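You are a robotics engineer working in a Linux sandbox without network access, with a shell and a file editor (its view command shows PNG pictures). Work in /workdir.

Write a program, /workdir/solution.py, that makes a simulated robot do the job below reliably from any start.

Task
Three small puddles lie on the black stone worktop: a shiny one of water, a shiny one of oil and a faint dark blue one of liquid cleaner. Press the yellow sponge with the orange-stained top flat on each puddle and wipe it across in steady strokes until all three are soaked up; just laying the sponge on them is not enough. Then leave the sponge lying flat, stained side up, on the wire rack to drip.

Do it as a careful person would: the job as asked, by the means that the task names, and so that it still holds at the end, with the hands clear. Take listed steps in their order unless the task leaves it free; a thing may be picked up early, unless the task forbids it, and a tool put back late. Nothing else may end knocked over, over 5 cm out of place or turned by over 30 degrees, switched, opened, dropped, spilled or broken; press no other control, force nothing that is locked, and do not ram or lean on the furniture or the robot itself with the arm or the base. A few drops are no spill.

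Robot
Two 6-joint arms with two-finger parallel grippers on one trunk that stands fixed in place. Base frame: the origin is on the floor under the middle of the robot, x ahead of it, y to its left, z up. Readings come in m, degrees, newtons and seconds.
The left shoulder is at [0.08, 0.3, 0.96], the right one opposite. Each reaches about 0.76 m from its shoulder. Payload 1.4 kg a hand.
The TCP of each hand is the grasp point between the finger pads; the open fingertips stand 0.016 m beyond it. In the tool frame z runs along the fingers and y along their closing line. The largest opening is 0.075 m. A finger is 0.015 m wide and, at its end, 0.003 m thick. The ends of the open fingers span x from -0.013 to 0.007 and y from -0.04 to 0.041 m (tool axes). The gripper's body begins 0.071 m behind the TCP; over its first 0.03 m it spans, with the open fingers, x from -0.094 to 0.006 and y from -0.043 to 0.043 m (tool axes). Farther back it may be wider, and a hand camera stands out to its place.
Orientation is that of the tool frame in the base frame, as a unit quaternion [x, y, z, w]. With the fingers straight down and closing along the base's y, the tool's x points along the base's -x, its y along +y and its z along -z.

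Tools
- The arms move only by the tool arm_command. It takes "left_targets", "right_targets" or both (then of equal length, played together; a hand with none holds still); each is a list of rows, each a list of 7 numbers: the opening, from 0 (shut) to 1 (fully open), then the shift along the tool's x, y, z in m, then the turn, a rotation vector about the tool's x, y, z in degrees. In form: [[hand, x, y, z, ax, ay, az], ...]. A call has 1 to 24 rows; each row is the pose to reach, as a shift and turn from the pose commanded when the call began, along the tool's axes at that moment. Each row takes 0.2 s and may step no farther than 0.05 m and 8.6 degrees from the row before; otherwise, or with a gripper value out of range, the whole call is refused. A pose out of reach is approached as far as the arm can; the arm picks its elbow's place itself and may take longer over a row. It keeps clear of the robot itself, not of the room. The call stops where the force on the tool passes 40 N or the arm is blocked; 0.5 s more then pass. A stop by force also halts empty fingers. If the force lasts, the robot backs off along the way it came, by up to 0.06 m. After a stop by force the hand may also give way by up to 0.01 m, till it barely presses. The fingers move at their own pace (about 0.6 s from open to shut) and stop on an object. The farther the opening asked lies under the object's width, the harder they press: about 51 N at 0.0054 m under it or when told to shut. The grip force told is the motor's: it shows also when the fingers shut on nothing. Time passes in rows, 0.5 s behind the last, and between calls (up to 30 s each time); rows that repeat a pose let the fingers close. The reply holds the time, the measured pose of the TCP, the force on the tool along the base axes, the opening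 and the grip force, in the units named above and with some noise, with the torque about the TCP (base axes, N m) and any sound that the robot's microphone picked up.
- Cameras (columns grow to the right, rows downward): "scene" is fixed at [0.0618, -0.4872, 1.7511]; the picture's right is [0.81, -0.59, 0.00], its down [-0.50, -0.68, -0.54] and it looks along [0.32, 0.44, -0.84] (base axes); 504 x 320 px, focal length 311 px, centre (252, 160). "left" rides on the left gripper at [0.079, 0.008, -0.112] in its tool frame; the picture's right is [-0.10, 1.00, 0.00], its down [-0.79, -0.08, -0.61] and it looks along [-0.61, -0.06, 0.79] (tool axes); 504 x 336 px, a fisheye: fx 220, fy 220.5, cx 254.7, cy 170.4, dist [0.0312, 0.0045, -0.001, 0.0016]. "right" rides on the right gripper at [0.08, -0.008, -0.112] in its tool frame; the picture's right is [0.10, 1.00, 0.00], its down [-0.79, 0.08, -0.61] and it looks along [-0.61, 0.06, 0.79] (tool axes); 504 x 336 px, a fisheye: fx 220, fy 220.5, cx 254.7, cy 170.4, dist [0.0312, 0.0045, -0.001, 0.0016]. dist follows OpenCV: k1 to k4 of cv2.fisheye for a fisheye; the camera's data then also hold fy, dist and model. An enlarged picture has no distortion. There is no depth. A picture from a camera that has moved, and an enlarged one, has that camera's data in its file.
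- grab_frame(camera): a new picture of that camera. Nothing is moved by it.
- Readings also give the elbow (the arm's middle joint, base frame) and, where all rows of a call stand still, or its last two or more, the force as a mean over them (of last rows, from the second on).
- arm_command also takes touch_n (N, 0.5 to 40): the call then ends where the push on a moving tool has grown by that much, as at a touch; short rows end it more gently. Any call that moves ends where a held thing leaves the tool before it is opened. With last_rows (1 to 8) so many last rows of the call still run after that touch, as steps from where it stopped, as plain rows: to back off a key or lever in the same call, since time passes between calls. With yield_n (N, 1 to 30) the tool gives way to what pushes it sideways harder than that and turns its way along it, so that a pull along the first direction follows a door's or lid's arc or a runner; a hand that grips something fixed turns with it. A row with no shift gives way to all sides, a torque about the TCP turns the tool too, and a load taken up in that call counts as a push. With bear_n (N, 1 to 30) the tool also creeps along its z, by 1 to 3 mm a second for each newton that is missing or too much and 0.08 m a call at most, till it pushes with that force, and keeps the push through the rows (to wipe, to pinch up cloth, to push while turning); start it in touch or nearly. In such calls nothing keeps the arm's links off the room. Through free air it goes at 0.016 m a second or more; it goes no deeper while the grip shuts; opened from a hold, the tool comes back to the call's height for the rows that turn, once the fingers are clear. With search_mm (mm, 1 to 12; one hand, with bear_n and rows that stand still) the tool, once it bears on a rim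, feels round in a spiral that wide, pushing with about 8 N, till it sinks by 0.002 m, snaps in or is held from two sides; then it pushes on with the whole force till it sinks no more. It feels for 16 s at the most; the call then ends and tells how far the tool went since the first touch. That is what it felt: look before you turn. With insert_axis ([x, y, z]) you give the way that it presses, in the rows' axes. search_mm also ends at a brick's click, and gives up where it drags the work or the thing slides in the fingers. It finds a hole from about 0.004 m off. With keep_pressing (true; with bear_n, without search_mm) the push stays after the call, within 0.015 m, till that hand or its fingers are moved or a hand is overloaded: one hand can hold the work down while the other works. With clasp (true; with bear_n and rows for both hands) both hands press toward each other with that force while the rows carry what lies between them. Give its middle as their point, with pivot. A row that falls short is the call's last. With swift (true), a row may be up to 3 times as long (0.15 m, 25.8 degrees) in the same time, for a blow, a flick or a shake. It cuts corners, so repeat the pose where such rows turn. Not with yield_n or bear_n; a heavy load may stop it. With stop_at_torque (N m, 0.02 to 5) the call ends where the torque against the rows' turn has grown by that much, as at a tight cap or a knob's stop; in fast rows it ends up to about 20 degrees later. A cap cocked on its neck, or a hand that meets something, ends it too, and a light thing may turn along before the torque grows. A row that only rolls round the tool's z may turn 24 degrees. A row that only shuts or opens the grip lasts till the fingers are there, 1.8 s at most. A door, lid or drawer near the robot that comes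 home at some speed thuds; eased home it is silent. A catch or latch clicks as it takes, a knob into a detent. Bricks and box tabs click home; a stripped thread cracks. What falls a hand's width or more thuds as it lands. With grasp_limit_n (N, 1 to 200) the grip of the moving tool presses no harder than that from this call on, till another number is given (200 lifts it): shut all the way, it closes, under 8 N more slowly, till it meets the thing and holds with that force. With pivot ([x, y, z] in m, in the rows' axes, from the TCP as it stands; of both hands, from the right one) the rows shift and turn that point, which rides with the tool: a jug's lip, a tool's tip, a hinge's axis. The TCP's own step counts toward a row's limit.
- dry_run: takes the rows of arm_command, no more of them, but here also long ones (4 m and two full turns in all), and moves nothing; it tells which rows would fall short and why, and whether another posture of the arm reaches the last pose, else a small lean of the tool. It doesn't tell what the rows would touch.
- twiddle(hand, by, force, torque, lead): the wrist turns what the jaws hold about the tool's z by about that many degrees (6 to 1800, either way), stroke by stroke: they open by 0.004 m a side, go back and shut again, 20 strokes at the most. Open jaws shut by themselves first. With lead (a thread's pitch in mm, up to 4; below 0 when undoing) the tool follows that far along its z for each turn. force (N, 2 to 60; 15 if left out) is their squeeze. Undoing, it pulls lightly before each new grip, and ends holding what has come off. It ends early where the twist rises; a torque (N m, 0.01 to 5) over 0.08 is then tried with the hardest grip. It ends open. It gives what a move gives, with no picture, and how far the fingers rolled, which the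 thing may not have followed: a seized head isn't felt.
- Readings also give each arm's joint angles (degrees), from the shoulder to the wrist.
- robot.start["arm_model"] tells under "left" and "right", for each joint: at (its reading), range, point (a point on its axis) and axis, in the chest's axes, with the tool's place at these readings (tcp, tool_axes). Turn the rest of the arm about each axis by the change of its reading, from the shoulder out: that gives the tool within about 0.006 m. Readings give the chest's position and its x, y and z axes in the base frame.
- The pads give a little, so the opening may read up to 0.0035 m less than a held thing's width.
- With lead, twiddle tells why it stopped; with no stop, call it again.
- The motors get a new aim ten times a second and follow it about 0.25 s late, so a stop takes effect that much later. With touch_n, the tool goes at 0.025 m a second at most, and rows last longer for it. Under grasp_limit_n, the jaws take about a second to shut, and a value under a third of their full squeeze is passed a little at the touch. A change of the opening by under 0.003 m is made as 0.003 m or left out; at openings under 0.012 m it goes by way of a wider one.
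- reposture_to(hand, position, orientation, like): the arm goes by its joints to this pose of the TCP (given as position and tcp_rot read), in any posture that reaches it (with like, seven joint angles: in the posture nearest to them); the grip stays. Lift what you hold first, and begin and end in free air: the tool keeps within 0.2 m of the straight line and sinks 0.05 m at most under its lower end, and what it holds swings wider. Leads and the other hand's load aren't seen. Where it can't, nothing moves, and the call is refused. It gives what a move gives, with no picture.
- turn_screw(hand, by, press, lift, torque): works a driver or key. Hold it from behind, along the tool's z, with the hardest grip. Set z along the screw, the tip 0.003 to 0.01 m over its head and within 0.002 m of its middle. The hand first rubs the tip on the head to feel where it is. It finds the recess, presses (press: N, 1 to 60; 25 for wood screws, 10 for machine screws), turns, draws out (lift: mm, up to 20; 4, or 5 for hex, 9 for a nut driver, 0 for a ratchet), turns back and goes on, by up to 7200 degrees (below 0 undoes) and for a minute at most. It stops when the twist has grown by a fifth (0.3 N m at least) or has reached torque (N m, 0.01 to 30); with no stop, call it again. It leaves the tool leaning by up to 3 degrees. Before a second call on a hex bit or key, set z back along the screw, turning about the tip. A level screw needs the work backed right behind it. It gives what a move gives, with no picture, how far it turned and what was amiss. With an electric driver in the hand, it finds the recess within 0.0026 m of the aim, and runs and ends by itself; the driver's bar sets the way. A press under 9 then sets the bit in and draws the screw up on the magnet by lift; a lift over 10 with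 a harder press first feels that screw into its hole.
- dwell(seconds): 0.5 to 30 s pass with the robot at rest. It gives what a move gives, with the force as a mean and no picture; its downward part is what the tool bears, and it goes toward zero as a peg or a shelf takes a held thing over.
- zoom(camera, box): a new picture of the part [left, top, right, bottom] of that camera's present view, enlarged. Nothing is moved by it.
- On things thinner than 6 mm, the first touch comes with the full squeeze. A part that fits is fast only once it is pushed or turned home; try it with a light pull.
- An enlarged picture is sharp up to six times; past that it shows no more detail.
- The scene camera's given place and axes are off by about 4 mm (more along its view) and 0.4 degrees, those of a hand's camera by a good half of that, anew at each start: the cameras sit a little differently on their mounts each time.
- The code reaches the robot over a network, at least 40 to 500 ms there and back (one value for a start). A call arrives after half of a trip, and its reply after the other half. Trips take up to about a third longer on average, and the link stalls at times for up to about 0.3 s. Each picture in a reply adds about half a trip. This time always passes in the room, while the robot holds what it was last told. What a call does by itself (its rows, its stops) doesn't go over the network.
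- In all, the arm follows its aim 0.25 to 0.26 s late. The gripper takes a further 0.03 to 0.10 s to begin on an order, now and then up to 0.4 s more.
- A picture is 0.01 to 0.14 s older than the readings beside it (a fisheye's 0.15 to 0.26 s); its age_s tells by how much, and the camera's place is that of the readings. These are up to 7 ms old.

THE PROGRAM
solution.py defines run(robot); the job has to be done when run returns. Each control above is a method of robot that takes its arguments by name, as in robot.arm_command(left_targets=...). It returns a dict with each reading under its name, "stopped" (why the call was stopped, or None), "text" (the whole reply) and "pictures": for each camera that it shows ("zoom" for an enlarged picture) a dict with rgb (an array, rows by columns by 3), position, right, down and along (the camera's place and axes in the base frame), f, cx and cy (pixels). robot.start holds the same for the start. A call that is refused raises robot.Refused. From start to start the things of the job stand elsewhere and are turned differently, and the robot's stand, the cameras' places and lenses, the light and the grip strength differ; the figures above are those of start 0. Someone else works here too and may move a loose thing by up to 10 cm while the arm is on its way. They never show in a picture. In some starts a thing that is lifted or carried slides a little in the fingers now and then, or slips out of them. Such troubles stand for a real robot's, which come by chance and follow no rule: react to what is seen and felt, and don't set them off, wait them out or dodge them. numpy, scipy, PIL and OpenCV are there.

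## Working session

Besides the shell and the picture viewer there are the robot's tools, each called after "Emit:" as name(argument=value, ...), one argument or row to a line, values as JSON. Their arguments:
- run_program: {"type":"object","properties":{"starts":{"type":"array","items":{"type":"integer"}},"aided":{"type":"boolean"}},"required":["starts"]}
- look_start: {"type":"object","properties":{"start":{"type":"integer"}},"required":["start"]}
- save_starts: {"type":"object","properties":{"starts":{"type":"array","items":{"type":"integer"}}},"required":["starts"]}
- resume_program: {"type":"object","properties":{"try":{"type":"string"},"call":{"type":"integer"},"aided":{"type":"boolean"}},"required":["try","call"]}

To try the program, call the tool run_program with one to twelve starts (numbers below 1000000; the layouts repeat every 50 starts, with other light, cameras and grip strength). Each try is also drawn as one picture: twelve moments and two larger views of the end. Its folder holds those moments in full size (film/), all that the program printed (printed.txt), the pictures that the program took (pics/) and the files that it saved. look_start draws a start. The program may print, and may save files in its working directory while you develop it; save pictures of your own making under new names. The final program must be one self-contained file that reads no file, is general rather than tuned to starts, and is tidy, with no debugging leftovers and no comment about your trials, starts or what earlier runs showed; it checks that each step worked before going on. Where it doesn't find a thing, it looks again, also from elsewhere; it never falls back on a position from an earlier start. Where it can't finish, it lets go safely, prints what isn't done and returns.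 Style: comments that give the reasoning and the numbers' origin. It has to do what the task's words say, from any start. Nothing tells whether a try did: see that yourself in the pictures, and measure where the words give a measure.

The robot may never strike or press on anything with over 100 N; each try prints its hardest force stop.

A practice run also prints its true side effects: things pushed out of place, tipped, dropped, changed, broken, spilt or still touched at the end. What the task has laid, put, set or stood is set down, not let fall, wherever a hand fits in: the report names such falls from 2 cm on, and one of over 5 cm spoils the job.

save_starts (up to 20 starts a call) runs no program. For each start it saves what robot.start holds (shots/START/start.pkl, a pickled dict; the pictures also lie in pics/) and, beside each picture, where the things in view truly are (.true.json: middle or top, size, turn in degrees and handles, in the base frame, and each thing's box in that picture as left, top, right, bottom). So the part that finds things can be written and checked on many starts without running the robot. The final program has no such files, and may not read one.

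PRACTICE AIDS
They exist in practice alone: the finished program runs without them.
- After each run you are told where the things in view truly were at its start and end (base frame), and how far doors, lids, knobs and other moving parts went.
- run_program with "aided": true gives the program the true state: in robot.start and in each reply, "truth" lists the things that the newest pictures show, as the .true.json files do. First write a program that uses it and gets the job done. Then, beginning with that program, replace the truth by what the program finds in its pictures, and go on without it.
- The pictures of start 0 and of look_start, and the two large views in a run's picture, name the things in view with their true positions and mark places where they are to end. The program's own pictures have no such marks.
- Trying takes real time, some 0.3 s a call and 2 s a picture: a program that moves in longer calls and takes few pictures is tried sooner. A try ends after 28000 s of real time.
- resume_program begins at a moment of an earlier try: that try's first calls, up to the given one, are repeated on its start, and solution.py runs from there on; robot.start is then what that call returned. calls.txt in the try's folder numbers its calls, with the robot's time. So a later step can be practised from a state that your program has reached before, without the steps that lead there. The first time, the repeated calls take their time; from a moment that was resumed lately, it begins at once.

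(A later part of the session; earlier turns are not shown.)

```bash
cd /workdir/dev; cat parts/f_grip* parts/e_scene*
```

```text
# ---------------------------------------------------------------- with the sponge in hand

# The TCP's place in the sponge's axes. The fingers' slanted ends then hold it at its middle and
# stay 6 mm above its underside, so that only foam touches the stone.
GRIP = np.array([-0.005, 0.0, 0.009])
GRIP_WIDTH = 0.034  # squeezed to half its width, the foam gives 6 to 11 N and its ends stay flat
HOLDING = 3.0       # N of grip force; with less, the fingers are empty
# The tool's tilt: more of it reaches farther, but past 46 the hand's camera comes too near the worktop.
TILTS = range(34, 47, 2)
# The sponge is carried low, so that it falls little if it slips: this far above the worktop or
# the rack, which allows for its ends drooping by 6 mm and for the arm's height straying by 10.
OVER_TABLE, OVER_RACK = 0.018, 0.024
DROOP = 0.006
PRESS = 3.0  # N; enough to flatten the foam on the stone, while the drag stays within what the grip holds


def grip_pose(centre, axes, tilt, short=0):
    """The tool's pose on a sponge with these axes, so far short of its middle; it leans sideways with the sponge."""
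    heading, _, roll = Rotation.from_matrix(axes).as_euler("ZYX", degrees=True)
    return centre + axes @ (GRIP - [short, 0, 0]), turn("z", heading) @ turn("x", roll) @ tool_rotation(0, tilt)


def see_end(arm, centre, rot):
    """The sponge's centre as the hand's camera sees it now, near the one given."""
    offset = arm.camera_offset * arm.rot[:, 1]
    return fit_end(Look(arm.robot, arm.hand).whole, centre + offset, rot) - offset


class Grip:
    """The sponge in a hand.

    The arm's readings are off by millimetres and degrees, and so is the scene camera. The pose read
    at the grip, with the sponge at a place known from that camera, ties the two together.
    """

    def __init__(self, arm, scene, centre, heading):
        self.arm, self.scene = arm, scene
        self.place = centre, heading
        self.shift = arm.pos - centre - turn("z", heading) @ GRIP
        self.rot = scene.rack.resting(centre, heading)[1].T @ arm.aim_rot
        self.first_seen = self.last_seen = self.axes = None
        # How far the soft joints leave the tool behind its aim (shift, turn) under the drag of a stroke
        # towards the robot and of one to the right. These are first guesses; each stroke measures it anew.
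        self.give = [(np.array([0.028, 0.008, 0]), np.array([2, -7, -1])),
                     (np.array([0.016, 0.022, 0]), np.array([3, -5, 2]))]

    def close(self, seen, axes):
        """Shuts the fingers and notes, in the tool's axes, how the sponge sits in them."""
        arm = self.arm
        arm.set_opening(GRIP_WIDTH)
        log("gripped", arm.width, arm.grip_force, self.shift)  # DEV
        if arm.grip_force < HOLDING:
            raise Setback("the fingers shut on nothing")
        self.first_seen = self.last_seen = arm.rot.T @ (see_end(arm, seen, axes) - arm.pos)
        self.axes = arm.rot.T @ axes

    def pose(self, centre, heading):
        """The tool's pose that has the sponge level at this place."""
        return centre + turn("z", heading) @ GRIP + self.shift, turn("z", heading) @ self.rot

    def check(self):
        """Looks whether the sponge has slid in the fingers; returns how much lower than usual it hangs."""
        arm = self.arm
        if arm.grip_force < HOLDING:
            raise Setback("the sponge slipped out")
        self.last_seen = arm.rot.T @ (see_end(arm, arm.pos + arm.rot @ self.last_seen, arm.rot @ self.axes) - arm.pos)
        slid = self.axes.T @ (self.last_seen - self.first_seen)
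        log("slid", slid, STRENGTH[-3:])  # DEV
        if np.linalg.norm(slid) > 0.02:  # by then the fingers hold only its rim
            raise Setback("the sponge slid in the fingers")
        return max(0, -slid[2] - DROOP)

    def carry(self, poses, **options):
        """Foam that relaxes in the fingers can read as a lost load too; the grip and the camera tell which it is."""
        for _ in range(3):
            if self.arm.follow(poses, **options) and self.arm.grip_force >= HOLDING:
                return
            log("flicker")  # DEV
            self.check()
            poses = poses[-1:]
        raise Setback("the sponge keeps slipping")

    def carry_to(self, centre, heading):
        """Carries the sponge in stages, short ones over the light rack, with height and grip checked for each."""
        origin, old_heading = self.place

        def stages(length):
            shares = np.linspace(0, 1, 2 + int(np.linalg.norm(centre - origin) / length))
            return [(origin + (centre - origin) * k, old_heading + (heading - old_heading) * k) for k in shares]

        crosses = any(self.scene.rack.overlap(*place) > -0.003 for place in stages(0.02))
        clearance = RACK[2] + OVER_RACK if crosses else OVER_TABLE
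        height = TABLE + clearance + SPONGE[2] / 2 + GRIP[2] + self.shift[2]
        self.arm.hold_height(height)
        for place in stages(0.05 if crosses else 0.12)[1:]:
            self.arm.hold_height(height + self.check())
            pos, rot = self.pose(*place)
            self.carry([(np.r_[pos[:2], self.arm.aim_pos[2]], rot)], speed=0.1)
            self.place = place

    def lower(self):
        """Brings the sponge down where it is, till it rests on what lies under it."""
        height, _ = self.scene.rack.resting(*self.place)
        self.arm.hold_height(height + GRIP[2] + self.shift[2] - 0.002)

    def stroke(self, start, end, heading):
        """Presses the sponge down at `start`, draws it to `end` at a steady pace and lifts it."""
        arm = self.arm
        self.carry_to(start, heading)
        self.lower()
        pos, rot = self.pose(start, heading)
        press = {"bear_n": PRESS, "insert_axis": (rot.T @ -UP).tolist()}
        self.carry([], settle=4, **press)
        # The aim leads by what the joints give, so that the sponge stays flat and keeps to its lane.
        way = np.argmax(np.abs(end - start))
        lag, twist = self.give[way]
        lead, eased = np.r_[pos[:2], arm.aim_pos[2]] - lag, spin(-twist) @ rot
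        speed = (np.linalg.norm(lag) + np.linalg.norm(end - start)) / 4.4  # 22 rows: one call, with no halt
        self.carry([(lead, eased), (lead + end - start, eased)], speed=speed, **press)
        self.place = end, heading
        self.give[way] = (np.clip(arm.pos - arm.aim_pos, -0.04, 0.04) * [1, 1, 0],
                          np.clip(spin_of(arm.rot @ arm.aim_rot.T), -9, 9))
        pos, rot = self.pose(end, heading)
        log("stroked", start, end, arm.pos - pos)  # DEV
        if np.linalg.norm(arm.pos - pos) > 0.03:  # half the sponge's width
            raise Setback("the sponge didn't get across")
        # Pressing has lowered the robot's own aim by some 25 mm, which the lift has to make up for.
        self.carry([(np.r_[pos[:2], arm.aim_pos[2] + 0.025 + OVER_TABLE], rot)], speed=0.08)
        arm.hold_height(pos[2] + OVER_TABLE)
        # So take the aim from the reading again: after a rise, friction holds the tool about 8 mm under it.
        arm.aim_pos = arm.pos + 0.008 * UP


def plan_strokes(wet, rack, front):
    """Strokes (start, end, heading) of the sponge's middle that cover each set of wet points twice.

    They begin on dry stone beyond a puddle and are drawn towards the robot, because the soft arm pulls
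    more steadily than it pushes. The second pass reaches wider and takes up what the first pushed aside.
    """
    heading = np.clip(folded(rack.heading, 0, 90), -10, 10)  # along the rack, to get close to it
    axes = turn("z", heading)
    half_length, half_width, half_height = SPONGE / 2
    boxes = sorted((((points @ axes).min(0), (points @ axes).max(0)) for points in wet), key=lambda box: -box[1][0])
    # Other things stand beyond the farthest puddle, so the sponge's far end stays within 2 cm of it.
    # Its middle stays within 2 cm of where the worktop is known to reach.
    farthest, nearest = boxes[0][1][0] + 0.02 - half_length, front - 0.02

    def stroke(start, end):
        return axes @ [*start, TABLE + half_height], axes @ [*end, TABLE + half_height], heading

    def lanes(start, end, right, left):
        span = sorted((right + half_width, left - half_width))
        free = [y for y in np.arange(span[0], span[1] + 0.002, 0.002)
                if clears(rack, stroke((start, y), (end, y)), 0.005)]
        # At 4 cm apart the lanes overlap by a third.
        spaced = np.linspace(free[0], free[-1], 1 + int(np.ceil((free[-1] - free[0]) / 0.04))) if free else []
        return [stroke((start, y), (end, y)) for y in spaced]

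    first_pass, second_pass = [], []
    for (near, right, _), (far, left, _) in boxes:
        start = far + half_length + 0.003
        if start <= farthest:
            first_pass += lanes(start, max(nearest, near + 0.015), right - 0.015, left + 0.015)
        else:
            # With no room beyond it, sweep the puddle from its left; that pushes some liquid 2 cm on.
            middle = (near + far) / 2
            first_pass.append(stroke((middle, left + half_width + 0.004), (middle, right + half_width - 0.005)))
            start, right = farthest, right - 0.02
        end = min(start - 0.04, max(nearest, min(near - 0.01, start - 0.1)))  # 10 cm or more, where there is room
        second_pass += lanes(start, end, right - 0.028, left + 0.028)
    return first_pass + second_pass


def clears(rack, stroke, gap):
    start, end, heading = stroke
    return max(rack.overlap(start, heading), rack.overlap(end, heading)) < -gap


# ---------------------------------------------------------------- looking

# Where the hands look from, in turn: hand, bearing from its shoulder, distance from it, tilt.
VIEWPOINTS = [("right", 10, 0.365, 24), ("right", 31, 0.405, 28), ("left", -10, 0.365, 24), ("left", -31, 0.405, 28)]


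class Look:
    """What a camera sees from where it stands now: its whole picture and enlarged tiles of it."""

    def __init__(self, robot, camera):
        self.robot, self.camera = robot, camera
        self.whole = robot.grab_frame(camera=camera)["pictures"][camera]
        self.tiles = []
        self.error = np.eye(3)

    def corrected(self, picture):
        return {**picture, **{axis: self.error.T @ picture[axis] for axis in ("right", "down", "along")}}

    def correct(self, error):
        self.error = error
        self.whole, *self.tiles = map(self.corrected, [self.whole, *self.tiles])

    def zoom(self, pixels):
        """The enlarged box round these pixels, in a list that is empty if the box lies out of view."""
        size = self.whole["rgb"].shape[1::-1]
        low, high = (np.clip(bound(pixels, 0), 0, size).astype(int).tolist() for bound in (np.min, np.max))
        if min(np.subtract(high, low)) < 12:
            return []
        return [self.corrected(self.robot.zoom(camera=self.camera, box=low + high)["pictures"]["zoom"])]

    def close_up(self, centre, half):
        return self.zoom(project(self.whole, box_corners(centre, half)))


def orange_patches(picture):
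    """Middles of the orange patches that could be the sponge's top, the likeliest first."""
    points = map_points(TABLE + SPONGE[2])
    rgb, _ = top_view([picture], points)
    chroma, yellow = sponge_colours(rgb, 1.5)
    labels, count = ndimage.label(ndimage.binary_opening((chroma > 0.35 * rgb[..., 0]) & ~yellow, np.ones((7, 7))))
    patches = [points[labels == label] for label in range(1, count + 1)]
    # The stain covers about three quarters of the top, and most of it may be hidden.
    sizes = [len(patch) * PITCH**2 / (0.75 * SPONGE[0] * SPONGE[1]) for patch in patches]
    return [patches[i].mean(0) for i in np.argsort(np.abs(np.log(sizes))) if 0.15 < sizes[i] < 2.5]


def find_sponge(look, rack):
    """Centre and heading of the sponge, if it lies stained side up, or None."""
    spread = [0.02, 0.02, 0.01, 0.5, 0.5, 40]
    best, sponge = 0.7, None  # nine tenths of the sponge's outline fit, under two thirds of a cloth's or a cup's
    for patch in orange_patches(look.whole)[:3]:
        centre = patch - SPONGE[2] / 2 * UP
        for close in look.close_up(centre, [0.08, 0.08, 0.025]):
            mask = sponge_mask(close, centre)
            if mask is None:
                continue
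            fits = [fit_sponge(close, mask, centre, turn("z", heading), spread) for heading in (0, 60, 120)]
            centre, rot, share = max(fits, key=lambda fit: fit[2])
            # One picture gives a ray, not a depth. What the sponge rests on fixes its height and lean.
            for _ in range(2):
                height, rot = rack.resting(centre, heading_of(rot))
                centre, rot, share = fit_sponge(close, mask, along_ray(close, centre, height), rot, spread)
                centre = along_ray(close, centre, height)
            log("scene fit", centre, heading_of(rot), share, rack.props(centre, heading_of(rot)))  # DEV
            if share > best and stain_is_up(close, mask, centre, rot):
                best, sponge = share, (centre, heading_of(rot))
    return sponge


class Scene:
    """What is known of the worktop. All places are as the scene camera sees them."""

    def __init__(self, robot, arms):
        self.robot, self.arms = robot, arms
        self.overview = self.rack = self.sponge = None
        self.front = None  # the rack's near edge as first seen: the worktop reaches at least that near
        self.camera_errors = {}
        self.first_views = []

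    def things(self):
        return ([self.rack.corners()] if self.rack else []) + ([sponge_corners(*self.sponge)] if self.sponge else [])

    def stand_back(self, but=None):
        for arm in self.arms.values():
            if arm is not but:
                arm.stand_back()

    def looks(self):
        """The scene camera's last look and then, for as long as the caller asks, new ones from the hands."""
        yield self.overview
        for viewpoint in VIEWPOINTS:
            hand, bearing, distance, tilt = viewpoint
            arm = self.arms[hand]
            self.stand_back(but=arm)
            arm.opening = 1.0
            arm.swing_to(bearing)
            arm.move(arm.linkage.base + distance * unit(bearing) + (TABLE + 0.2) * UP,
                     tool_rotation(-15 * arm.outward, tilt), settle=2)
            look = Look(self.robot, hand)
            for left in (70, 235):  # the half of the picture that the fingers leave free
                look.tiles += look.zoom([(left, 0), (left + 200, 165)])
            # Reckoned once, while the puddles are there to match; the arm comes back to the same posture.
            if viewpoint not in self.camera_errors:
                self.camera_errors[viewpoint] = camera_error(look.tiles, View(self.overview.tiles, self.things()))
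            look.correct(self.camera_errors[viewpoint])
            yield look

    def survey(self):
        """Finds the rack and the sponge anew, from elsewhere too if the scene camera doesn't show them."""
        self.stand_back()
        self.overview = Look(self.robot, "scene")
        half = np.ptp(AREA, axis=1) / [4, 6]  # in 2 by 3 tiles, wires and puddles' edges are sharp
        for tile in itertools.product((1, 3), (1, 3, 5)):
            self.overview.tiles += self.overview.close_up([*AREA[:, 0] + half * tile, TABLE], [*half, 0])
        log("survey", truth_now(self.robot))  # DEV
        self.rack = self.sponge = None
        for look in self.looks():
            self.rack = self.rack or find_rack(look.tiles)
            self.sponge = self.rack and find_sponge(look, self.rack)
            if self.sponge:
                self.front = self.front or self.rack.corners()[:, 0].min()
                return
        raise GiveUp("no sponge is to be seen lying stained side up" if self.rack else "no rack is to be seen")

    def check_rack(self):
        """As long as the rack stays put, the scene camera shows its wires in the very same pixels."""
        x, y = np.meshgrid(np.linspace(-0.5, 0.5, 120), np.linspace(-0.5, 0.5, 80), indexing="ij")
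        points = self.rack.centre + (np.stack([x, y, 0 * x], -1) * RACK) @ self.rack.axes.T
        wires = []
        for picture in self.overview.whole, Look(self.robot, "scene").whole:
            grey = brightness(picture["rgb"])
            wires.append(sampled(picture, grey - blurred(grey, 2), points).reshape(3, -1))
        # The arm may hide some of the rack, so one unchanged third of it is enough.
        log("rack same", np.array([np.corrcoef(*third)[0, 1] for third in zip(*wires)]))  # DEV
        if max(np.corrcoef(*third)[0, 1] for third in zip(*wires)) < 0.5:
            raise Setback("the rack has been moved")

    def views(self):
        self.survey()
        return (View(look.tiles, self.things()) for look in self.looks())

    def find_puddles(self, liquids):
        """For each of the liquids that is found, the two spots that agree on it."""
        self.first_views, puddles = [], {}
        spots = {liquid: [] for liquid in liquids}
        for view in self.views():
            self.first_views.append(view)
            for liquid in liquids:
                spots[liquid] += view.spots(liquid)
                puddles[liquid] = agreed(spots[liquid])
            if all(puddles.values()):
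                break
        for liquid, pair in puddles.items():  # DEV
            log("puddle", liquid, [(self.first_views.index(s.view), round(float(s.score), 3), np.round(s.points.mean(0)[:2] - self.rack.centre[:2] + [0.6, 0.16], 3).tolist(), np.round(np.ptp(s.points, axis=0)[:2], 3).tolist()) for s in pair or []])  # DEV
        return {liquid: pair for liquid, pair in puddles.items() if pair}

    def still_wet(self, puddles):
        """The wet points of each puddle of which more than a few drops (1 cm2, a fiftieth) are left."""
        later_views = dict(zip(self.first_views, self.views()))
        remains = {liquid: remains_of(pair, later_views) for liquid, pair in puddles.items()}
        log("remains", {liquid: len(points) for liquid, points in remains.items()})  # DEV
        return {liquid: points for liquid, points in remains.items() if len(points) * PITCH**2 > 0.0001}
```

```bash
cd /workdir/dev; cat parts/b_sponge* parts/c_map* parts/d_puddle* parts/dev.py
```

```text
# ---------------------------------------------------------------- the sponge in a picture


def sponge_shape(radius=0.006, bevel=0.002):
    """Points whose hull is the sponge: a box with rounded corners and bevelled edges."""
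    core = SPONGE / 2 - [radius, radius, bevel]
    rounding = [[(radius - inset) * np.cos(a), (radius - inset) * np.sin(a), inset]
                for inset in (0, bevel) for a in np.radians([0, 30, 60, 90])]
    return np.vstack([box_corners(0, core + offset) for offset in rounding])


def blurred(image, sigma):
    return cv2.GaussianBlur(image.astype(np.float32), (0, 0), sigma)


def disc(size):
    return cv2.getStructuringElement(cv2.MORPH_ELLIPSE, (int(size) | 1,) * 2)


def pixels_per_metre(picture, point):
    return picture["f"] / ((point - picture["position"]) @ picture["along"])


def sponge_colours(rgb, blur):
    """How strongly each pixel shows one of the sponge's colours (0 if none), and whether that is yellow.

    The foam's yellow and the top's orange and green all lack blue, which stone and wire don't.
    Yellow has to be purer, because the foam casts a yellow glow on the stone round it.
    """
    red, green, blue = np.moveaxis(blurred(rgb, blur), -1, 0)
    bright = np.maximum(red, green)
    chroma = np.where(bright > blue, bright - np.minimum(red, blue), 0)
    yellow = (green > 0.74 * red) & (green < 1.1 * red)
    return chroma * (chroma > np.maximum(25, np.where(yellow, 0.34, 0.25) * bright)), yellow


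def sponge_mask(picture, centre):
    """The sponge's silhouette near the expected centre, or None."""
    px = pixels_per_metre(picture, centre)
    chroma, yellow = sponge_colours(picture["rgb"], max(0.6, 0.0004 * px))
    u, v = project(picture, centre)
    rows, cols = np.indices(chroma.shape)
    near = (np.hypot(cols - u, rows - v) < SPONGE[0] / 2 * px) & (chroma > 0)
    if near.sum() < 0.0005 * px**2:  # a tenth of the top
        return None
    # Set by the sponge's own colour, the level suits any light and leaves out its dim mirror image.
    mask = chroma > np.where(yellow, 0.45, 0.3) * np.percentile(chroma[near], 70)
    # Drop wires and specks (2 mm), bridge the dark seam under the top (7 mm), cut off tails (8 mm).
    mask = cv2.morphologyEx(mask.astype(np.uint8), cv2.MORPH_OPEN, disc(0.002 * px))
    mask = ndimage.binary_fill_holes(cv2.morphologyEx(mask, cv2.MORPH_CLOSE, disc(0.007 * px)))
    labels, count = ndimage.label(cv2.morphologyEx(mask.astype(np.uint8), cv2.MORPH_OPEN, disc(0.008 * px)))
    if count == 0:
        return None
    return labels == 1 + np.argmax(ndimage.sum(near, labels, np.arange(1, count + 1)))


def outward_normals(hull):
    normal = (np.roll(hull, -1, 0) - hull)[:, ::-1] * [1, -1]
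    return normal / (np.linalg.norm(normal, axis=1, keepdims=True) + 1e-9)


def colour_edges(colourful, hull, reach, count):
    """At `count` places round a hull, the point within `reach` pixels where colour fades most steeply."""
    along = np.r_[0, np.cumsum(np.linalg.norm(np.roll(hull, -1, 0) - hull, axis=1))]
    at = np.linspace(0, along[-1], count, endpoint=False)
    start = np.stack([np.interp(at, along, np.r_[line, line[0]]) for line in hull.T], -1)
    normal = outward_normals(hull)[np.searchsorted(along, at, "right") - 1]
    rays = start[:, None] + normal[:, None] * np.arange(-reach, reach, 0.25)[:, None]
    profile = ndimage.map_coordinates(colourful, [rays[..., 1] - 0.5, rays[..., 0] - 0.5], order=1, cval=np.nan)
    whole = np.isfinite(profile).all(1)
    return rays[whole, np.argmin(np.gradient(profile[whole], axis=1), 1)]


def fit_sponge(picture, mask, centre, rot, spread):
    """Fits the sponge's shape to its outline, first to the mask's and then to the exact colour edges.

    `spread` is how far the pose may stray from the one given: three shifts and three turns.
    Returns the centre, the rotation and the share of the outline that fits within 1.5 mm.
    """
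    shape, px, count = sponge_shape(), pixels_per_metre(picture, centre), 120
    origin = np.full(6, 10.0)  # away from zero, since the solver's steps are relative to the values

    def pose(x):
        x = (x - origin) * spread
        return centre + x[:3], spin(x[3:]) @ rot

    def hull_at(x):
        middle, axes = pose(x)
        return cv2.convexHull(project(picture, middle + shape @ axes.T).astype(np.float32))[:, 0].astype(float)

    def gaps(x, edge):
        hull = hull_at(x)
        normal = outward_normals(hull)
        return (edge @ normal.T - np.sum(hull * normal, 1)).max(1) / px

    def improve(x, edge, tolerance):
        def misfit(x):
            gap = gaps(x, edge) / tolerance  # weighed by its logarithm, a hidden stretch does little harm
            return np.r_[0.5 * np.sign(gap) * np.sqrt(np.log1p(gap**2)), x - origin]
        return least_squares(misfit, x, diff_step=1e-3, max_nfev=25).x

    contours, _ = cv2.findContours(mask.astype(np.uint8), cv2.RETR_EXTERNAL, cv2.CHAIN_APPROX_NONE)
    edge = max(contours, key=len)[:, 0]
    edge = edge[np.all((edge > 0) & (edge < np.array(mask.shape[::-1]) - 1), axis=1)] + 0.5
    x = improve(origin, edge[::1 + len(edge) // count], 0.004)
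    colourful = np.sqrt(np.ptp(blurred(picture["rgb"], max(1.0, 0.0005 * px)), axis=-1) + 10)
    for reach in (0.007, 0.004, 0.003):
        edge = colour_edges(colourful, hull_at(x), reach * px, count)
        x = improve(x, edge, reach / 4)
    return *pose(x), np.sum(np.abs(gaps(x, edge)) < 0.0015) / count


def sampled(picture, image, points):
    """An image's values where the picture shows a grid of points."""
    return cv2.remap(image.astype(np.float32), project(picture, points).astype(np.float32) - 0.5, None, cv2.INTER_CUBIC)


def stain_is_up(picture, mask, centre, rot):
    """Whether the upper face is more orange than the sides: the stain's hue lies about 12 degrees under the foam's."""
    corners = project(picture, centre + box_corners(SPONGE[2] / 2 * UP, SPONGE / 2 * [1, 1, 0]) @ rot.T)
    top = cv2.fillConvexPoly(np.zeros(mask.shape, np.uint8), cv2.convexHull(corners.astype(np.int32)), 1) > 0
    red, green, blue = np.moveaxis(blurred(picture["rgb"], 1), -1, 0)
    hue = np.degrees(np.arctan2(np.sqrt(3) * (green - blue), 2 * red - green - blue))
    log("  hue step", np.median(hue[mask & ~top]) - np.median(hue[mask & top]))  # DEV
    return np.median(hue[mask & top]) < np.median(hue[mask & ~top]) - 2


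def slopes(picture, image, line, way, steps):
    """How steeply an image changes along `way`, at each of the steps from each point of a line."""
    return np.gradient(sampled(picture, image, line[:, None] + steps[:, None] * way), axis=1)


def finger_offset(picture, pos, rot):
    """How far to the side a hand's camera sees its own open fingers, since it sits askew on its mount."""
    steps = np.arange(-0.007, 0.0071, 0.00025)
    z = np.arange(-0.03, 0.012, 0.001)
    offsets = []
    for y in (-OPENING / 2, OPENING / 2):
        edge = pos + np.c_[0.65 * z - 0.016, np.full_like(z, y), z] @ rot.T  # a finger's slanted inner edge
        slope = np.linalg.norm(slopes(picture, picture["rgb"], edge, rot[:, 1], steps), axis=-1)
        offsets.append(steps[np.argmax(np.median(slope, axis=0))])
    return np.mean(offsets) if np.ptp(offsets) < 0.004 else 0.0  # only if both fingers tell the same


def fit_end(picture, centre, rot):
    """The sponge's centre as a hand's camera sees it from close behind, within 16 mm of the one given.

    From there the fingers and the mirror image spoil the outline, but the near end's yellow face is
    clear. Its two sides give the sideways place and, by their distance, the range; the seam
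    under the top, 8 mm above the middle, gives the height.
    """
    red, green, blue = np.moveaxis(np.log(blurred(picture["rgb"], 0.8) + 8), -1, 0)
    foam = np.minimum(red, green)
    steps = np.arange(-0.016, 0.0161, 0.00025)
    seam = np.array([-SPONGE[0] / 2, 0, 0.008])

    def edge(image, middle, half, way):
        line = centre + (middle + np.linspace(-1, 1, 15)[:, None] * half) @ rot.T
        slope = np.median(slopes(picture, image, line, rot @ way, steps), axis=0)
        slope *= ndimage.gaussian_filter1d(slope, 16) < 0  # a fall has to last 4 mm, unlike the shadow under the foam
        STRENGTH.append(round(float(-slope.min()), 3))  # DEV
        if slope.min() > -0.012:  # the foam's edges fall by 0.03 to 0.1 a step, the stone's veins by under 0.01
            raise Setback("the sponge isn't in front of the hand's camera")
        return steps[np.argmin(slope)]

    up = edge(foam, seam, [0, 0.015, 0], UP)
    # The sides are sought in the middle of the foam, 5 mm in from the end, where the rounded corners end.
    right, left = (edge(foam - blue, seam + [0.005, side * SPONGE[1] / 2, up - 0.011], 0.007 * UP, [0, side, 0])
                   for side in (-1, 1))
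    seen = centre + rot @ (seam + [0, (left - right) / 2, up])
    scale = SPONGE[1] / (SPONGE[1] + left + right)
    return picture["position"] + (seen - picture["position"]) * scale - rot @ seam


# ---------------------------------------------------------------- the worktop from above

PITCH = 0.001                                   # cell of the top views, so their sizes in cells are millimetres
AREA = np.array([[0.30, 0.88], [-0.44, 0.46]])  # x and y range searched: a little more than the arms can reach


def map_points(height=TABLE):
    xs, ys = (np.arange(low, high, PITCH) for low, high in AREA)
    return np.stack([*np.meshgrid(xs, ys, indexing="ij"), np.full((len(xs), len(ys)), height)], -1)


def top_view(pictures, points):
    """The colour that the pictures show at each point, blended over their borders, and where they show any."""
    total, weight = np.zeros(points.shape, np.float32), np.zeros(points.shape[:2], np.float32)
    for picture in pictures:
        pixel = project(picture, points).astype(np.float32) - 0.5
        inside = np.minimum(pixel, np.array(picture["rgb"].shape[1::-1]) - 1 - pixel).min(-1).clip(0, 20)
        total += inside[..., None] * cv2.remap(picture["rgb"], pixel, None, cv2.INTER_LINEAR)
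        weight += inside
    return total / np.maximum(weight, 1e-6)[..., None], weight > 0


def brightness(rgb):
    """On a log scale, so that differences don't depend on the light; the 8 tames the grain in the dark."""
    return np.log(rgb.mean(-1) + 8)


def pattern(rgb, seen):
    """Joints, veins and puddles' edges, clipped so that a glare counts no more than they do."""
    detail = blurred(brightness(rgb), 3) - blurred(brightness(rgb), 12)
    return np.tanh(detail / 0.1) * ndimage.binary_erosion(seen, iterations=12)


def camera_error(pictures, reference):
    """The turn by which a hand camera's pose is misread, found by matching the scene camera's top view."""
    points = map_points()
    own = pattern(*top_view(pictures, points))
    camera = pictures[0]["position"]
    wanted = (pattern(reference.rgb, reference.covered) * reference.stone)[::5, ::5]
    rays = points[::5, ::5][wanted != 0] - camera
    wanted = wanted[wanted != 0]

    def mismatch(error):
        places = along_ray(pictures[0], camera + rays @ spin(error).T, TABLE)[:, :2]
        return -wanted @ ndimage.map_coordinates(own, ((places - AREA[:, 0]) / PITCH).T, order=1)

    # The robot's description allows for 6 degrees.
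    coarse = min(itertools.product(range(-6, 7), range(-6, 7), (-4, 0, 4)), key=mismatch)
    options = {"initial_simplex": coarse + np.eye(4, 3), "xatol": 0.05}
    log("aligned", minimize(mismatch, coarse, method="Nelder-Mead", options=options).x)  # DEV
    return spin(minimize(mismatch, coarse, method="Nelder-Mead", options=options).x)


class Rack:
    """The wire rack, by the middle of its top and the heading of its long side."""

    def __init__(self, centre, heading):
        self.centre, self.heading = centre, heading
        self.axes = turn("z", heading)

    def corners(self):
        return box_corners(self.centre - RACK[2] / 2 * UP, RACK / 2, self.heading)

    def inset(self, points):
        """How far points lie inside the rack's outline; negative outside."""
        local = (points - self.centre) @ self.axes
        return (RACK[:2] / 2 - np.abs(local[..., :2])).min(-1)

    def overlap(self, centre, heading):
        """How far a sponge at this place reaches over the rack; negative if it is clear of it."""
        return self.inset(sponge_corners(centre, heading)).max()

    def props(self, centre, heading):
        """Whether a sponge at this place leans on the rim, by more than the 6 mm of its rounded corner."""
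        return self.inset(centre) <= 0 and self.overlap(centre, heading) > 0.006

    def resting(self, centre, heading):
        """Height of the middle, and rotation, of a sponge that lies at this place."""
        if not self.props(centre, heading):
            return TABLE + RACK[2] * (self.inset(centre) > 0) + SPONGE[2] / 2, turn("z", heading)
        local = (centre - self.centre) @ self.axes
        side = np.argmax(np.abs(local[:2]) - RACK[:2] / 2)
        outward = self.axes[:, side] * np.sign(local[side])
        extent = ((sponge_corners(centre, heading) - centre) @ outward).max()
        slope = np.arctan2(RACK[2], extent - self.inset(centre))
        lean = spin(np.cross(UP, outward) * np.degrees(slope))
        return TABLE + extent * np.sin(slope) + SPONGE[2] / 2 * np.cos(slope), lean @ turn("z", heading)


def find_rack(pictures):
    """The rack-sized rectangle that is best filled with parallel wires, or None."""
    view, seen = top_view(pictures, map_points(TABLE + RACK[2]))
    grey = blurred(brightness(view), 0.7)
    # A wire is under 7 mm wide and 40 % brighter than the stone; the gaps between wires are under 15 mm.
    wire = grey - cv2.morphologyEx(grey, cv2.MORPH_OPEN, np.ones((7, 7))) > 0.35
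    grid = cv2.morphologyEx(wire.astype(np.uint8), cv2.MORPH_CLOSE, disc(15))
    # With their angle doubled, the slopes of parallel wires add up, while those of creases cancel out.
    down, across = np.gradient(grey)
    doubled = (down + 1j * across) ** 2
    lined = ndimage.gaussian_filter(doubled / (np.abs(doubled) + 0.003), 12)
    grid = np.where(seen, grid * np.clip(np.abs(lined) / 0.15, 0, 1) - 0.5, 0).astype(np.float32)
    main = np.degrees(np.angle(np.sum((lined**2)[grid > 0]))) / 4
    size = np.round(RACK[1::-1] / PITCH).astype(int)
    side = int(np.hypot(*grid.shape))
    best, rack = 0.15, None  # a whole rack scores about 0.5, bare stone under 0
    for heading in (main, main + 90):
        axes = turn("z", -heading)[:2, :2]
        to_map = np.c_[axes, (np.array(grid.shape[::-1]) - axes @ (side, side)) / 2]
        square = cv2.warpAffine(grid, to_map, (side, side), flags=cv2.WARP_INVERSE_MAP)
        inner, outer = (cv2.boxFilter(square, -1, box.tolist(), normalize=False, borderType=cv2.BORDER_CONSTANT)
                        for box in (size, size + 30))
        _, score, _, at = cv2.minMaxLoc((2 * inner - outer) / size.prod())  # wires within, none just outside
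        if score > best:
            middle = AREA[:, 0] + PITCH * (to_map @ [*at, 1])[::-1]
            best, rack = score, Rack(np.r_[middle, TABLE + RACK[2]], heading)
    log("rack", *([rack.centre, rack.heading, best] if rack else []))  # DEV
    return rack


# ---------------------------------------------------------------- the puddles

# The least step in its sign (see View) by which a liquid has to stand out from the stone round it:
# about 40 % of the step that it usually makes, and above the stone's own mottling.
LIQUIDS = {"water": 0.12, "oil": 0.025, "cleaner": 0.12}
UNSEEN = -9.0  # below any sign's value, so it sorts first


def circle(radius, count):
    angles = 2 * np.pi * np.arange(count) / count
    return np.round(radius / PITCH * np.c_[np.cos(angles), np.sin(angles)]).astype(int)


class View:
    """One camera's top view of the worktop, with a sign of each liquid in each cell."""

    def __init__(self, pictures, things):
        self.points = map_points()
        self.rgb, self.covered = top_view(pictures, self.points)
        smooth = blurred(cv2.medianBlur(self.rgb.round().astype(np.uint8), 9), 2)  # without specks and joints
        red, green, blue = np.moveaxis(np.log(smooth + 8), -1, 0)
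        light = (red + green + blue) / 3
        self.redness = red - green
        # Water is paler than the stone, oil yellower and a little darker, and the cleaner bluer.
        self.signs = {"water": light, "oil": (red + 2 * green) / 3 - blue - 0.1 * light, "cleaner": blue - red}
        # Things hide the stone behind them, and their mirror images tint it in front of them.
        hidden = np.zeros(light.shape, np.uint8)
        for corners in things:
            flat = along_ray(pictures[0], np.vstack([corners, corners * [1, 1, -1] + 2 * TABLE * UP]), TABLE)
            cells = ((flat[:, :2] - AREA[:, 0]) / PITCH)[:, ::-1].astype(np.int32)
            cv2.fillConvexPoly(hidden, cv2.convexHull(cells), 1)
        seen = self.covered & (cv2.dilate(hidden, np.ones((9, 9))) == 0)
        # Tape, cups and glare are over 2.5 times as bright as the stone; no puddle is.
        self.stone = seen & (light < np.percentile(light[seen], 25) + np.log(2.5))

    def near(self, cell, radius):
        return np.linalg.norm(self.points - self.points[cell], axis=-1) < radius

    def samples(self, liquid, rows, cols):
        """Sorted signs within and round a puddle at these cells; the puddles measure 6 to 9 cm across."""
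        pad = 60
        signs = np.pad(np.where(self.stone, self.signs[liquid], UNSEEN), pad, constant_values=UNSEEN)
        within = np.vstack([circle(0.008, 6), circle(0.016, 10), circle(0.022, 14)])
        return [np.sort(signs[np.add.outer(rows + pad, ring[:, 0]), np.add.outer(cols + pad, ring[:, 1])], -1)
                for ring in (within, circle(0.052, 36))]

    def spots(self, liquid):
        """All that looks like a puddle of this liquid."""
        rows, cols = np.mgrid[:self.stone.shape[0]:3, :self.stone.shape[1]:3]
        within, around = self.samples(liquid, rows, cols)
        # Three quarters of the inside have to beat nearly all of the ring, half of which has to be in view.
        score = np.where(around[..., 18] > UNSEEN, within[..., 7] - around[..., -5], UNSEEN)
        peaks = (score == ndimage.maximum_filter(score, 21)) & (score > LIQUIDS[liquid])
        spots = [Spot(self, liquid, *peak) for peak in zip(score[peaks], zip(rows[peaks], cols[peaks]))]
        # A puddle covers well over 10 cm2, and none is redder than the stone, as an orange thing's mirror image is.
        return [spot for spot in spots if len(spot.points) * PITCH**2 > 0.001 and np.median(self.redness[spot.wet])
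                < np.median(self.redness[self.stone & self.near(spot.cell, 0.1)]) + 0.1]


class Spot:
    """A puddle as one view shows it."""

    def __init__(self, view, liquid, score, cell):
        self.view, self.liquid, self.score, self.cell = view, liquid, score, cell
        within, self.around = (np.median(signs[signs > UNSEEN]) for signs in view.samples(liquid, *cell))
        self.contrast = within - self.around
        wet = (view.signs[liquid] > self.around + 0.4 * self.contrast) & view.stone & view.near(cell, 0.06)
        labels, _ = ndimage.label(ndimage.binary_opening(wet, np.ones((5, 5))))
        self.wet = np.isin(labels, labels[view.near(cell, 0.025)]) & (labels > 0)
        self.points = view.points[self.wet]

    def compare(self, later):
        """The cells that are wet in a later view from the same place, and those that can be judged at all.

        Judging by the change cancels the stone's mottling: a wet cell has kept its sign, or has
        gained it because the sponge pushed liquid there. The strokes reach 10 cm from the middle.
        """
        judged = self.view.stone & later.stone & self.view.near(self.cell, 0.1)
        ring = judged & ~self.view.near(self.cell, 0.06)
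        first, now = self.view.signs[self.liquid], later.signs[self.liquid]
        now = now - (np.median((now - first)[ring]) if ring.any() else 0)  # the exposure may have changed
        change = (now - first) / self.contrast
        wet = np.where(self.wet, change > -0.3, change > 0.5) & (now > self.around + 0.5 * self.contrast)
        return wet & judged, judged


def agreed(spots):
    """The clearest two spots that different views show at one place, or None; a glare shifts with the view."""
    pairs = [(a, b) for a, b in itertools.combinations(spots, 2)
             if a.view is not b.view and np.linalg.norm(a.points.mean(0) - b.points.mean(0)) < 0.025]
    return max(pairs, key=lambda pair: min(spot.score for spot in pair), default=None)


def remains_of(pair, later_views):
    """What is left of a puddle, in patches at least 7 mm wide."""
    wet, judged = np.swapaxes([spot.compare(later_views[spot.view]) for spot in pair], 0, 1)
    # Where the puddle lay one view will do if the other doesn't deny it; elsewhere the
    # sponge's yellow glow can pass for oil, so there it takes both.
    left = np.where(pair[0].wet | pair[1].wet, wet.any(0) & ~(judged & ~wet).any(0), wet.all(0))
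    return pair[0].view.points[ndimage.binary_opening(left, np.ones((7, 7)))]
def show(s,tag=''):
    z=s.rot[:,2]; y=s.rot[:,1]; r=s.reply
    dv=Rotation.from_matrix(s.rot@s.aim_rot.T).as_rotvec(degrees=True)
    log(f"  {s.hand[0]} t={r['clock']:.1f} p={np.round(s.pos,3).tolist()} off={np.round(1000*(s.pos-s.aim_pos)).astype(int).tolist()} rot={np.round(dv).astype(int).tolist()} tilt={np.degrees(np.arccos(-z[2])):.0f} hd={np.degrees(np.arctan2(-y[0],y[1])):.0f} F={s.force.tolist()} w={s.width} gf={s.grip_force}"+(f" STOP {r['stopped']}" if r['stopped'] else ''))
def tr(r,name='sponge'):
    for t in r.get('truth',[]):
        if t['name']==name and 'centre' in t: return t
def true_pose(t):
    c=np.array(t['corners'])[:,:2]; e=c[0]-c[1]; f=c[1]-c[2]
    if np.linalg.norm(f)>np.linalg.norm(e): e=f
    h=np.degrees(np.arctan2(e[1],e[0])); h=(h+60)%180-60
    return np.array(t['centre']),h
def zoom_at(robot,c,half,hz=0.0):
    sc=robot.start['pictures']['scene']
    uv=project(sc,[np.array(c)+[a*half,b*half,d*hz] for a in(-1,1) for b in(-1,1) for d in (-1,1)])
    box=[int(max(0,uv[:,0].min())),int(max(0,uv[:,1].min())),int(min(504,uv[:,0].max())),int(min(320,uv[:,1].max()))]
    if box[2]-box[0]<10 or box[3]-box[1]<10: return {}
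    return robot.zoom(camera='scene',box=box)
def peek(robot,a,half=0.07,c=None):
    r=zoom_at(robot,a.pos if c is None else c,half,0.02); t=tr(r)
    if t: log('     truth',t['centre'],round(true_pose(t)[1],1),t['top_z'],[c[2] for c in t['corners']],'rel',np.round(np.array(t['centre'])-a.pos,4))
    return r

def log(*a):
    with open('log.txt','a') as f: print(*[np.round(np.asarray(x,float),4).tolist() if isinstance(x,(np.ndarray,float,np.floating)) else x for x in a],file=f)
def truth_now(robot,name='sponge'):
    if 'truth' not in robot.start: return ''
    T=robot.grab_frame(camera='scene')
    if name!='sponge': return [(t['top'],t['yaw']) for t in T['truth'] if t['name']==name and 'top' in t]
    return truth_of(T)
def truth_of(T):
    t=tr(T)
    return (t['centre'],round(float(true_pose(t)[1]),1),t['top_z']) if t else None
STRENGTH=[]
```

```bash
cd /workdir/dev; cat build.sh final.sh lg.sh inj1.py inj2.py inj3.py; ls ../runs | tail -20; grep -h -i "out of reach" -r ../runs/029*/ --include=*.txt | head -5 | cut -c1-600
```

```text
cd /workdir/dev; cat parts/a_base.py parts/dev.py parts/b_sponge.py parts/c_map.py parts/d_puddle.py parts/e_scene.py parts/f_grip.py parts/g_job.py $@ > ../solution.py; python -c "import ast;ast.parse(open('../solution.py').read())"
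cd /workdir/dev; cat parts/a_base.py parts/b_sponge.py parts/c_map.py parts/d_puddle.py parts/e_scene.py parts/f_grip.py parts/g_job.py | grep -v '# DEV' > ../solution.py; python -c "import ast;ast.parse(open('../solution.py').read())"; wc -l ../solution.py; awk 'length>120' ../solution.py
# lg.sh RUN [pattern] : the log without move lines
for d in /workdir/runs/$1*; do echo "== $d"; grep -v '^  [lr] t' $d/log.txt | grep -E "${2:-.}" | cut -c1-${3:-170}; done


# ---- fault injection (dev)
COUNT={'survey':0,'stroke':0,'rim':0}
_survey=Scene.survey
def survey(self):
    _survey(self); COUNT['survey']+=1
    if COUNT['survey']==2:
        log('INJECT moved'); self.sponge=(self.sponge[0]+[-0.05,-0.04,0],self.sponge[1]+10)
Scene.survey=survey
def slip(grip,rise):
    a=grip.arm; o=a.opening; log('INJECT slip',rise,grip.place[0])
    a.opening=1.0; a.follow([],settle=3)
    if rise: a.move(a.aim_pos+rise*UP)
    a.opening=o; a.follow([],settle=3); log('  after',a.grip_force,a.width)
_stroke=Grip.stroke
def stroke(self,*a):
    _stroke(self,*a); COUNT['stroke']+=1
    if COUNT['stroke']==2: slip(self,0)
    if COUNT['stroke']==5: slip(self,0.035)
    if COUNT['stroke']==14: slip(self,0.035)
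Grip.stroke=stroke
_check=Grip.check
def check(self):
    rack=self.scene.rack
    if COUNT['rim']==0 and rack.overlap(*self.place)>0.012 and rack.inset(self.place[0])<-0.004:
        COUNT['rim']=1; slip(self,0.02)
    return _check(self)
Grip.check=check


# ---- fault injection (dev): the sponge is dropped on the rim in several ways
def run(robot):
    job=Job(robot); sc=job.scene
    sc.survey(); rack=sc.rack
    edge=rack.centre+rack.axes@[-0.07,-0.13,0]
    for dy,heading in ((-0.015,5),(-0.012,35),(0.008,20)):
        def go():
            sc.survey()
            arm=job.right if not sc.rack.inset(sc.sponge[0])>0 or grasp_tilt(job.right,sc.rack,*sc.sponge,TILTS) else job.left
            job.take(arm,TILTS[4:])
            place=np.r_[edge[:2]+[0,dy],TABLE+0.017]
            job.grip.carry_to(place,heading if arm is job.right else heading-30)
            a=job.grip.arm; log('INJECT drop',dy,heading); a.set_opening(OPENING); a.move(a.aim_pos+0.06*UP); job.grip=None
        job.persist(go)
        try: job.leave_on_rack(); log('DONE',truth_now(robot))
        except GiveUp as e: log('GAVEUP',str(e))


# ---- dev: only bring the sponge near and take it
def run(robot):
    job=Job(robot); sc=job.scene
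    def go():
        sc.survey()
        job.take(job.right,[46] if sc.rack.centre[0]>0.625 else [40,42,44,46])
    try: job.persist(go); log('DONE',truth_now(robot)); job.let_go()
    except GiveUp as e: log('GAVEUP',str(e))
025_start219
025_start246
025_start262
026_start10
026_start27
026_start40
027_start27
027_start45
028_start117
028_start16
028_start219
028_start248
028_start40
028_start45
028_start46
028_start5
029_start109
029_start27
029_start45
030_start45
```

```bash
cd /workdir/runs; ls 030_start45; cat 030_start45/log.txt | cut -c1-700 | head -30; cat 030_start45/printed.txt | cut -c1-900 | head -20; cat ../solution.py | tail -30
```

```text
calls.txt
film
film.png
pics
printed.txt
solution.py
clock: 288.2
left_position: [0.4171, 0.0863, 1.01]
left_tcp_rot: [0.107, 0.955, 0.084, 0.264]
left_wrist_force: [-2.3, 4.2, -2.8]
left_moment: [-0.02, 0.06, -0.07]
left_grip_width: 0.0749
left_gripper_force: 0.1
left_joint angles: [38.2, 20.6, 0.0, 75.4, 61.7, 113.8, 20.6]
left_elbow: [0.149, 0.23, 1.2072]
left hand out of reach, approached as far as the arm can: row 1 (row 1: the arm would meet the other arm; short by 0.028 m and 0.0 degrees)
right_position: [0.4147, -0.0863, 1.0803]
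right_tcp_rot: [-0.129, 0.961, 0.034, 0.243]
right_wrist_force: [-4.1, -3.1, -3.3]
right_moment: [0.02, -0.02, 0.04]
right_grip_width: 0.0749
right_gripper_force: 0.0
right_joint angles: [32.6, 20.5, 0.0, 58.5, 73.8, 98.0, 15.5]
right_elbow: [0.1551, -0.2388, 1.207]
left joints allow a turn about the tool's z of: [0.0, -100.0]
chest position: [-0.0001, -0.0, 0.96]
import numpy as np
def run(robot):
    for k in range(2):
        r=robot.arm_command(left_targets=[[1,0,0,0.03*(i+1),0,0,0] for i in range(4)] if k==0 else [[1,0,0,-0.02,0,0,0]]*2)
        print(r['text'],r['stopped'],[k for k in r if k not in('text','pictures')])cat: 030_start45/log.txt: No such file or directory
```

```bash
cd /workdir/runs; cat 030_start45/printed.txt | cut -c1-900 | tail -n +20; grep -l "out of reach" -r . --include=printed.txt | head; head -5 030_start45/calls.txt | cut -c1-300
```

```text
chest position: [-0.0001, -0.0, 0.96]
chest axes: [[1.0, 0.0, 0.0], [0.0, 1.0, 0.0], [0.0, 0.0, 1.0]] None ['stopped', 'clock', 'left_position', 'left_tcp_rot', 'left_wrist_force', 'left_moment', 'left_grip_width', 'left_gripper_force', 'left_joint angles', 'left_elbow', 'left hand out of reach, approached as far as the arm can', 'right_position', 'right_tcp_rot', 'right_wrist_force', 'right_moment', 'right_grip_width', 'right_gripper_force', 'right_joint angles', 'right_elbow', "left joints allow a turn about the tool's z of", 'chest position', 'chest axes', 'truth']
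clock: 289.3
left_position: [0.4089, 0.0841, 1.0206]
left_tcp_rot: [0.109, 0.956, 0.086, 0.26]
left_wrist_force: [0.5, 0.4, -0.9]
left_moment: [-0.09, 0.01, -0.13]
left_grip_width: 0.0749
left_gripper_force: 0.0
left_joint angles: [39.3, 20.5, 0.0, 73.0, 65.2, 114.2, 21.7]
left_elbow: [0.1471, 0.2289, 1.207]
right_position: [0.4147, -0.0862, 1.0803]
right_tcp_rot: [-0.129, 0.961, 0.034, 0.243]
right_wrist_force: [-2.1, -2.3, -3.6]
right_moment: [0.07, -0.01, 0.04]
right_grip_width: 0.0749
right_gripper_force: 0.0
right_joint angles: [32.6, 20.5, 0.0, 58.5, 73.8, 98.0, 15.5]
right_elbow: [0.1551, -0.2388, 1.207]
left joints allow a turn about the tool's z of: [40.0, -90.0]
chest position: [-0.0001, -0.0, 0.96]
chest axes: [[1.0, 0.0, 0.0], [0.0, 1.0, 0.0], [0.0, 0.0, 1.0]] None ['stopped', 'clock', 'left_position', 'left_tcp_rot', 'left_wrist_force', 'left_moment', 'left_grip_width', 'left_gripper_force', 'left_joint angles', 'left_elbow', 'right_position', 'right_tcp_rot', 'right_wrist_force', 'right_moment', 'right_grip_width', 'right_gripper_force', 'right_joint angles', 'right_elbow', "left joints allow a turn about the tool's z of", 'chest position', 'chest axes', 'truth']
./030_start45/printed.txt
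./014_start40/printed.txt
1 1.6 s arm_command
2 5.1 s arm_command
3 6.7 s arm_command
4 10.2 s arm_command
5 10.4 s grab_frame
```

```bash
cd /workdir/runs; python - <<'E'
import re,glob,numpy as np
# distribution of |off| and |rot| in moves of recent runs
for run in ['025','026','028','029']:
    for d in sorted(glob.glob(run+'_*')):
        O=[];R=[]
        for l in open(d+'/log.txt'):
            m=re.match(r'  [lr] t=.*off=(\[.*?\]) rot=(\[.*?\])',l)
            if m: O.append(np.linalg.norm(eval(m[1])));R.append(np.linalg.norm(eval(m[2])))
        print(d,len(O),np.round(np.sort(O)[-4:]),np.round(np.sort(R)[-4:]))
E
```

```text
025_start219 244 [43. 44. 53. 53.] [10. 10. 10. 10.]
025_start246 276 [48. 49. 50. 52.] [10. 10. 11. 11.]
025_start262 178 [32. 32. 33. 35.] [7. 7. 8. 8.]
026_start10 278 [41. 42. 42. 45.] [10. 10. 10. 10.]
026_start27 348 [37. 38. 39. 40.] [9. 9. 9. 9.]
026_start40 316 [40. 41. 46. 50.] [10. 10. 10. 10.]
028_start117 45 [16. 23. 27. 34.] [2. 2. 3. 5.]
028_start16 52 [27. 34. 38. 44.] [3. 4. 5. 8.]
028_start219 35 [10. 10. 11. 11.] [1. 1. 1. 1.]
028_start248 32 [ 8.  8.  9. 13.] [1. 1. 1. 1.]
028_start40 30 [29. 37. 44. 49.] [4. 4. 6. 9.]
028_start45 42 [ 9. 10. 13. 14.] [1. 1. 1. 2.]
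028_start46 47 [10. 11. 11. 22.] [1. 1. 1. 2.]
028_start5 31 [21. 26. 30. 38.] [2. 3. 3. 7.]
029_start109 218 [12. 13. 14. 14.] [1. 1. 2. 2.]
029_start27 200 [20. 20. 23. 25.] [3. 3. 3. 4.]
029_start45 241 [507. 508. 508. 508.] [168. 169. 169. 169.]
```

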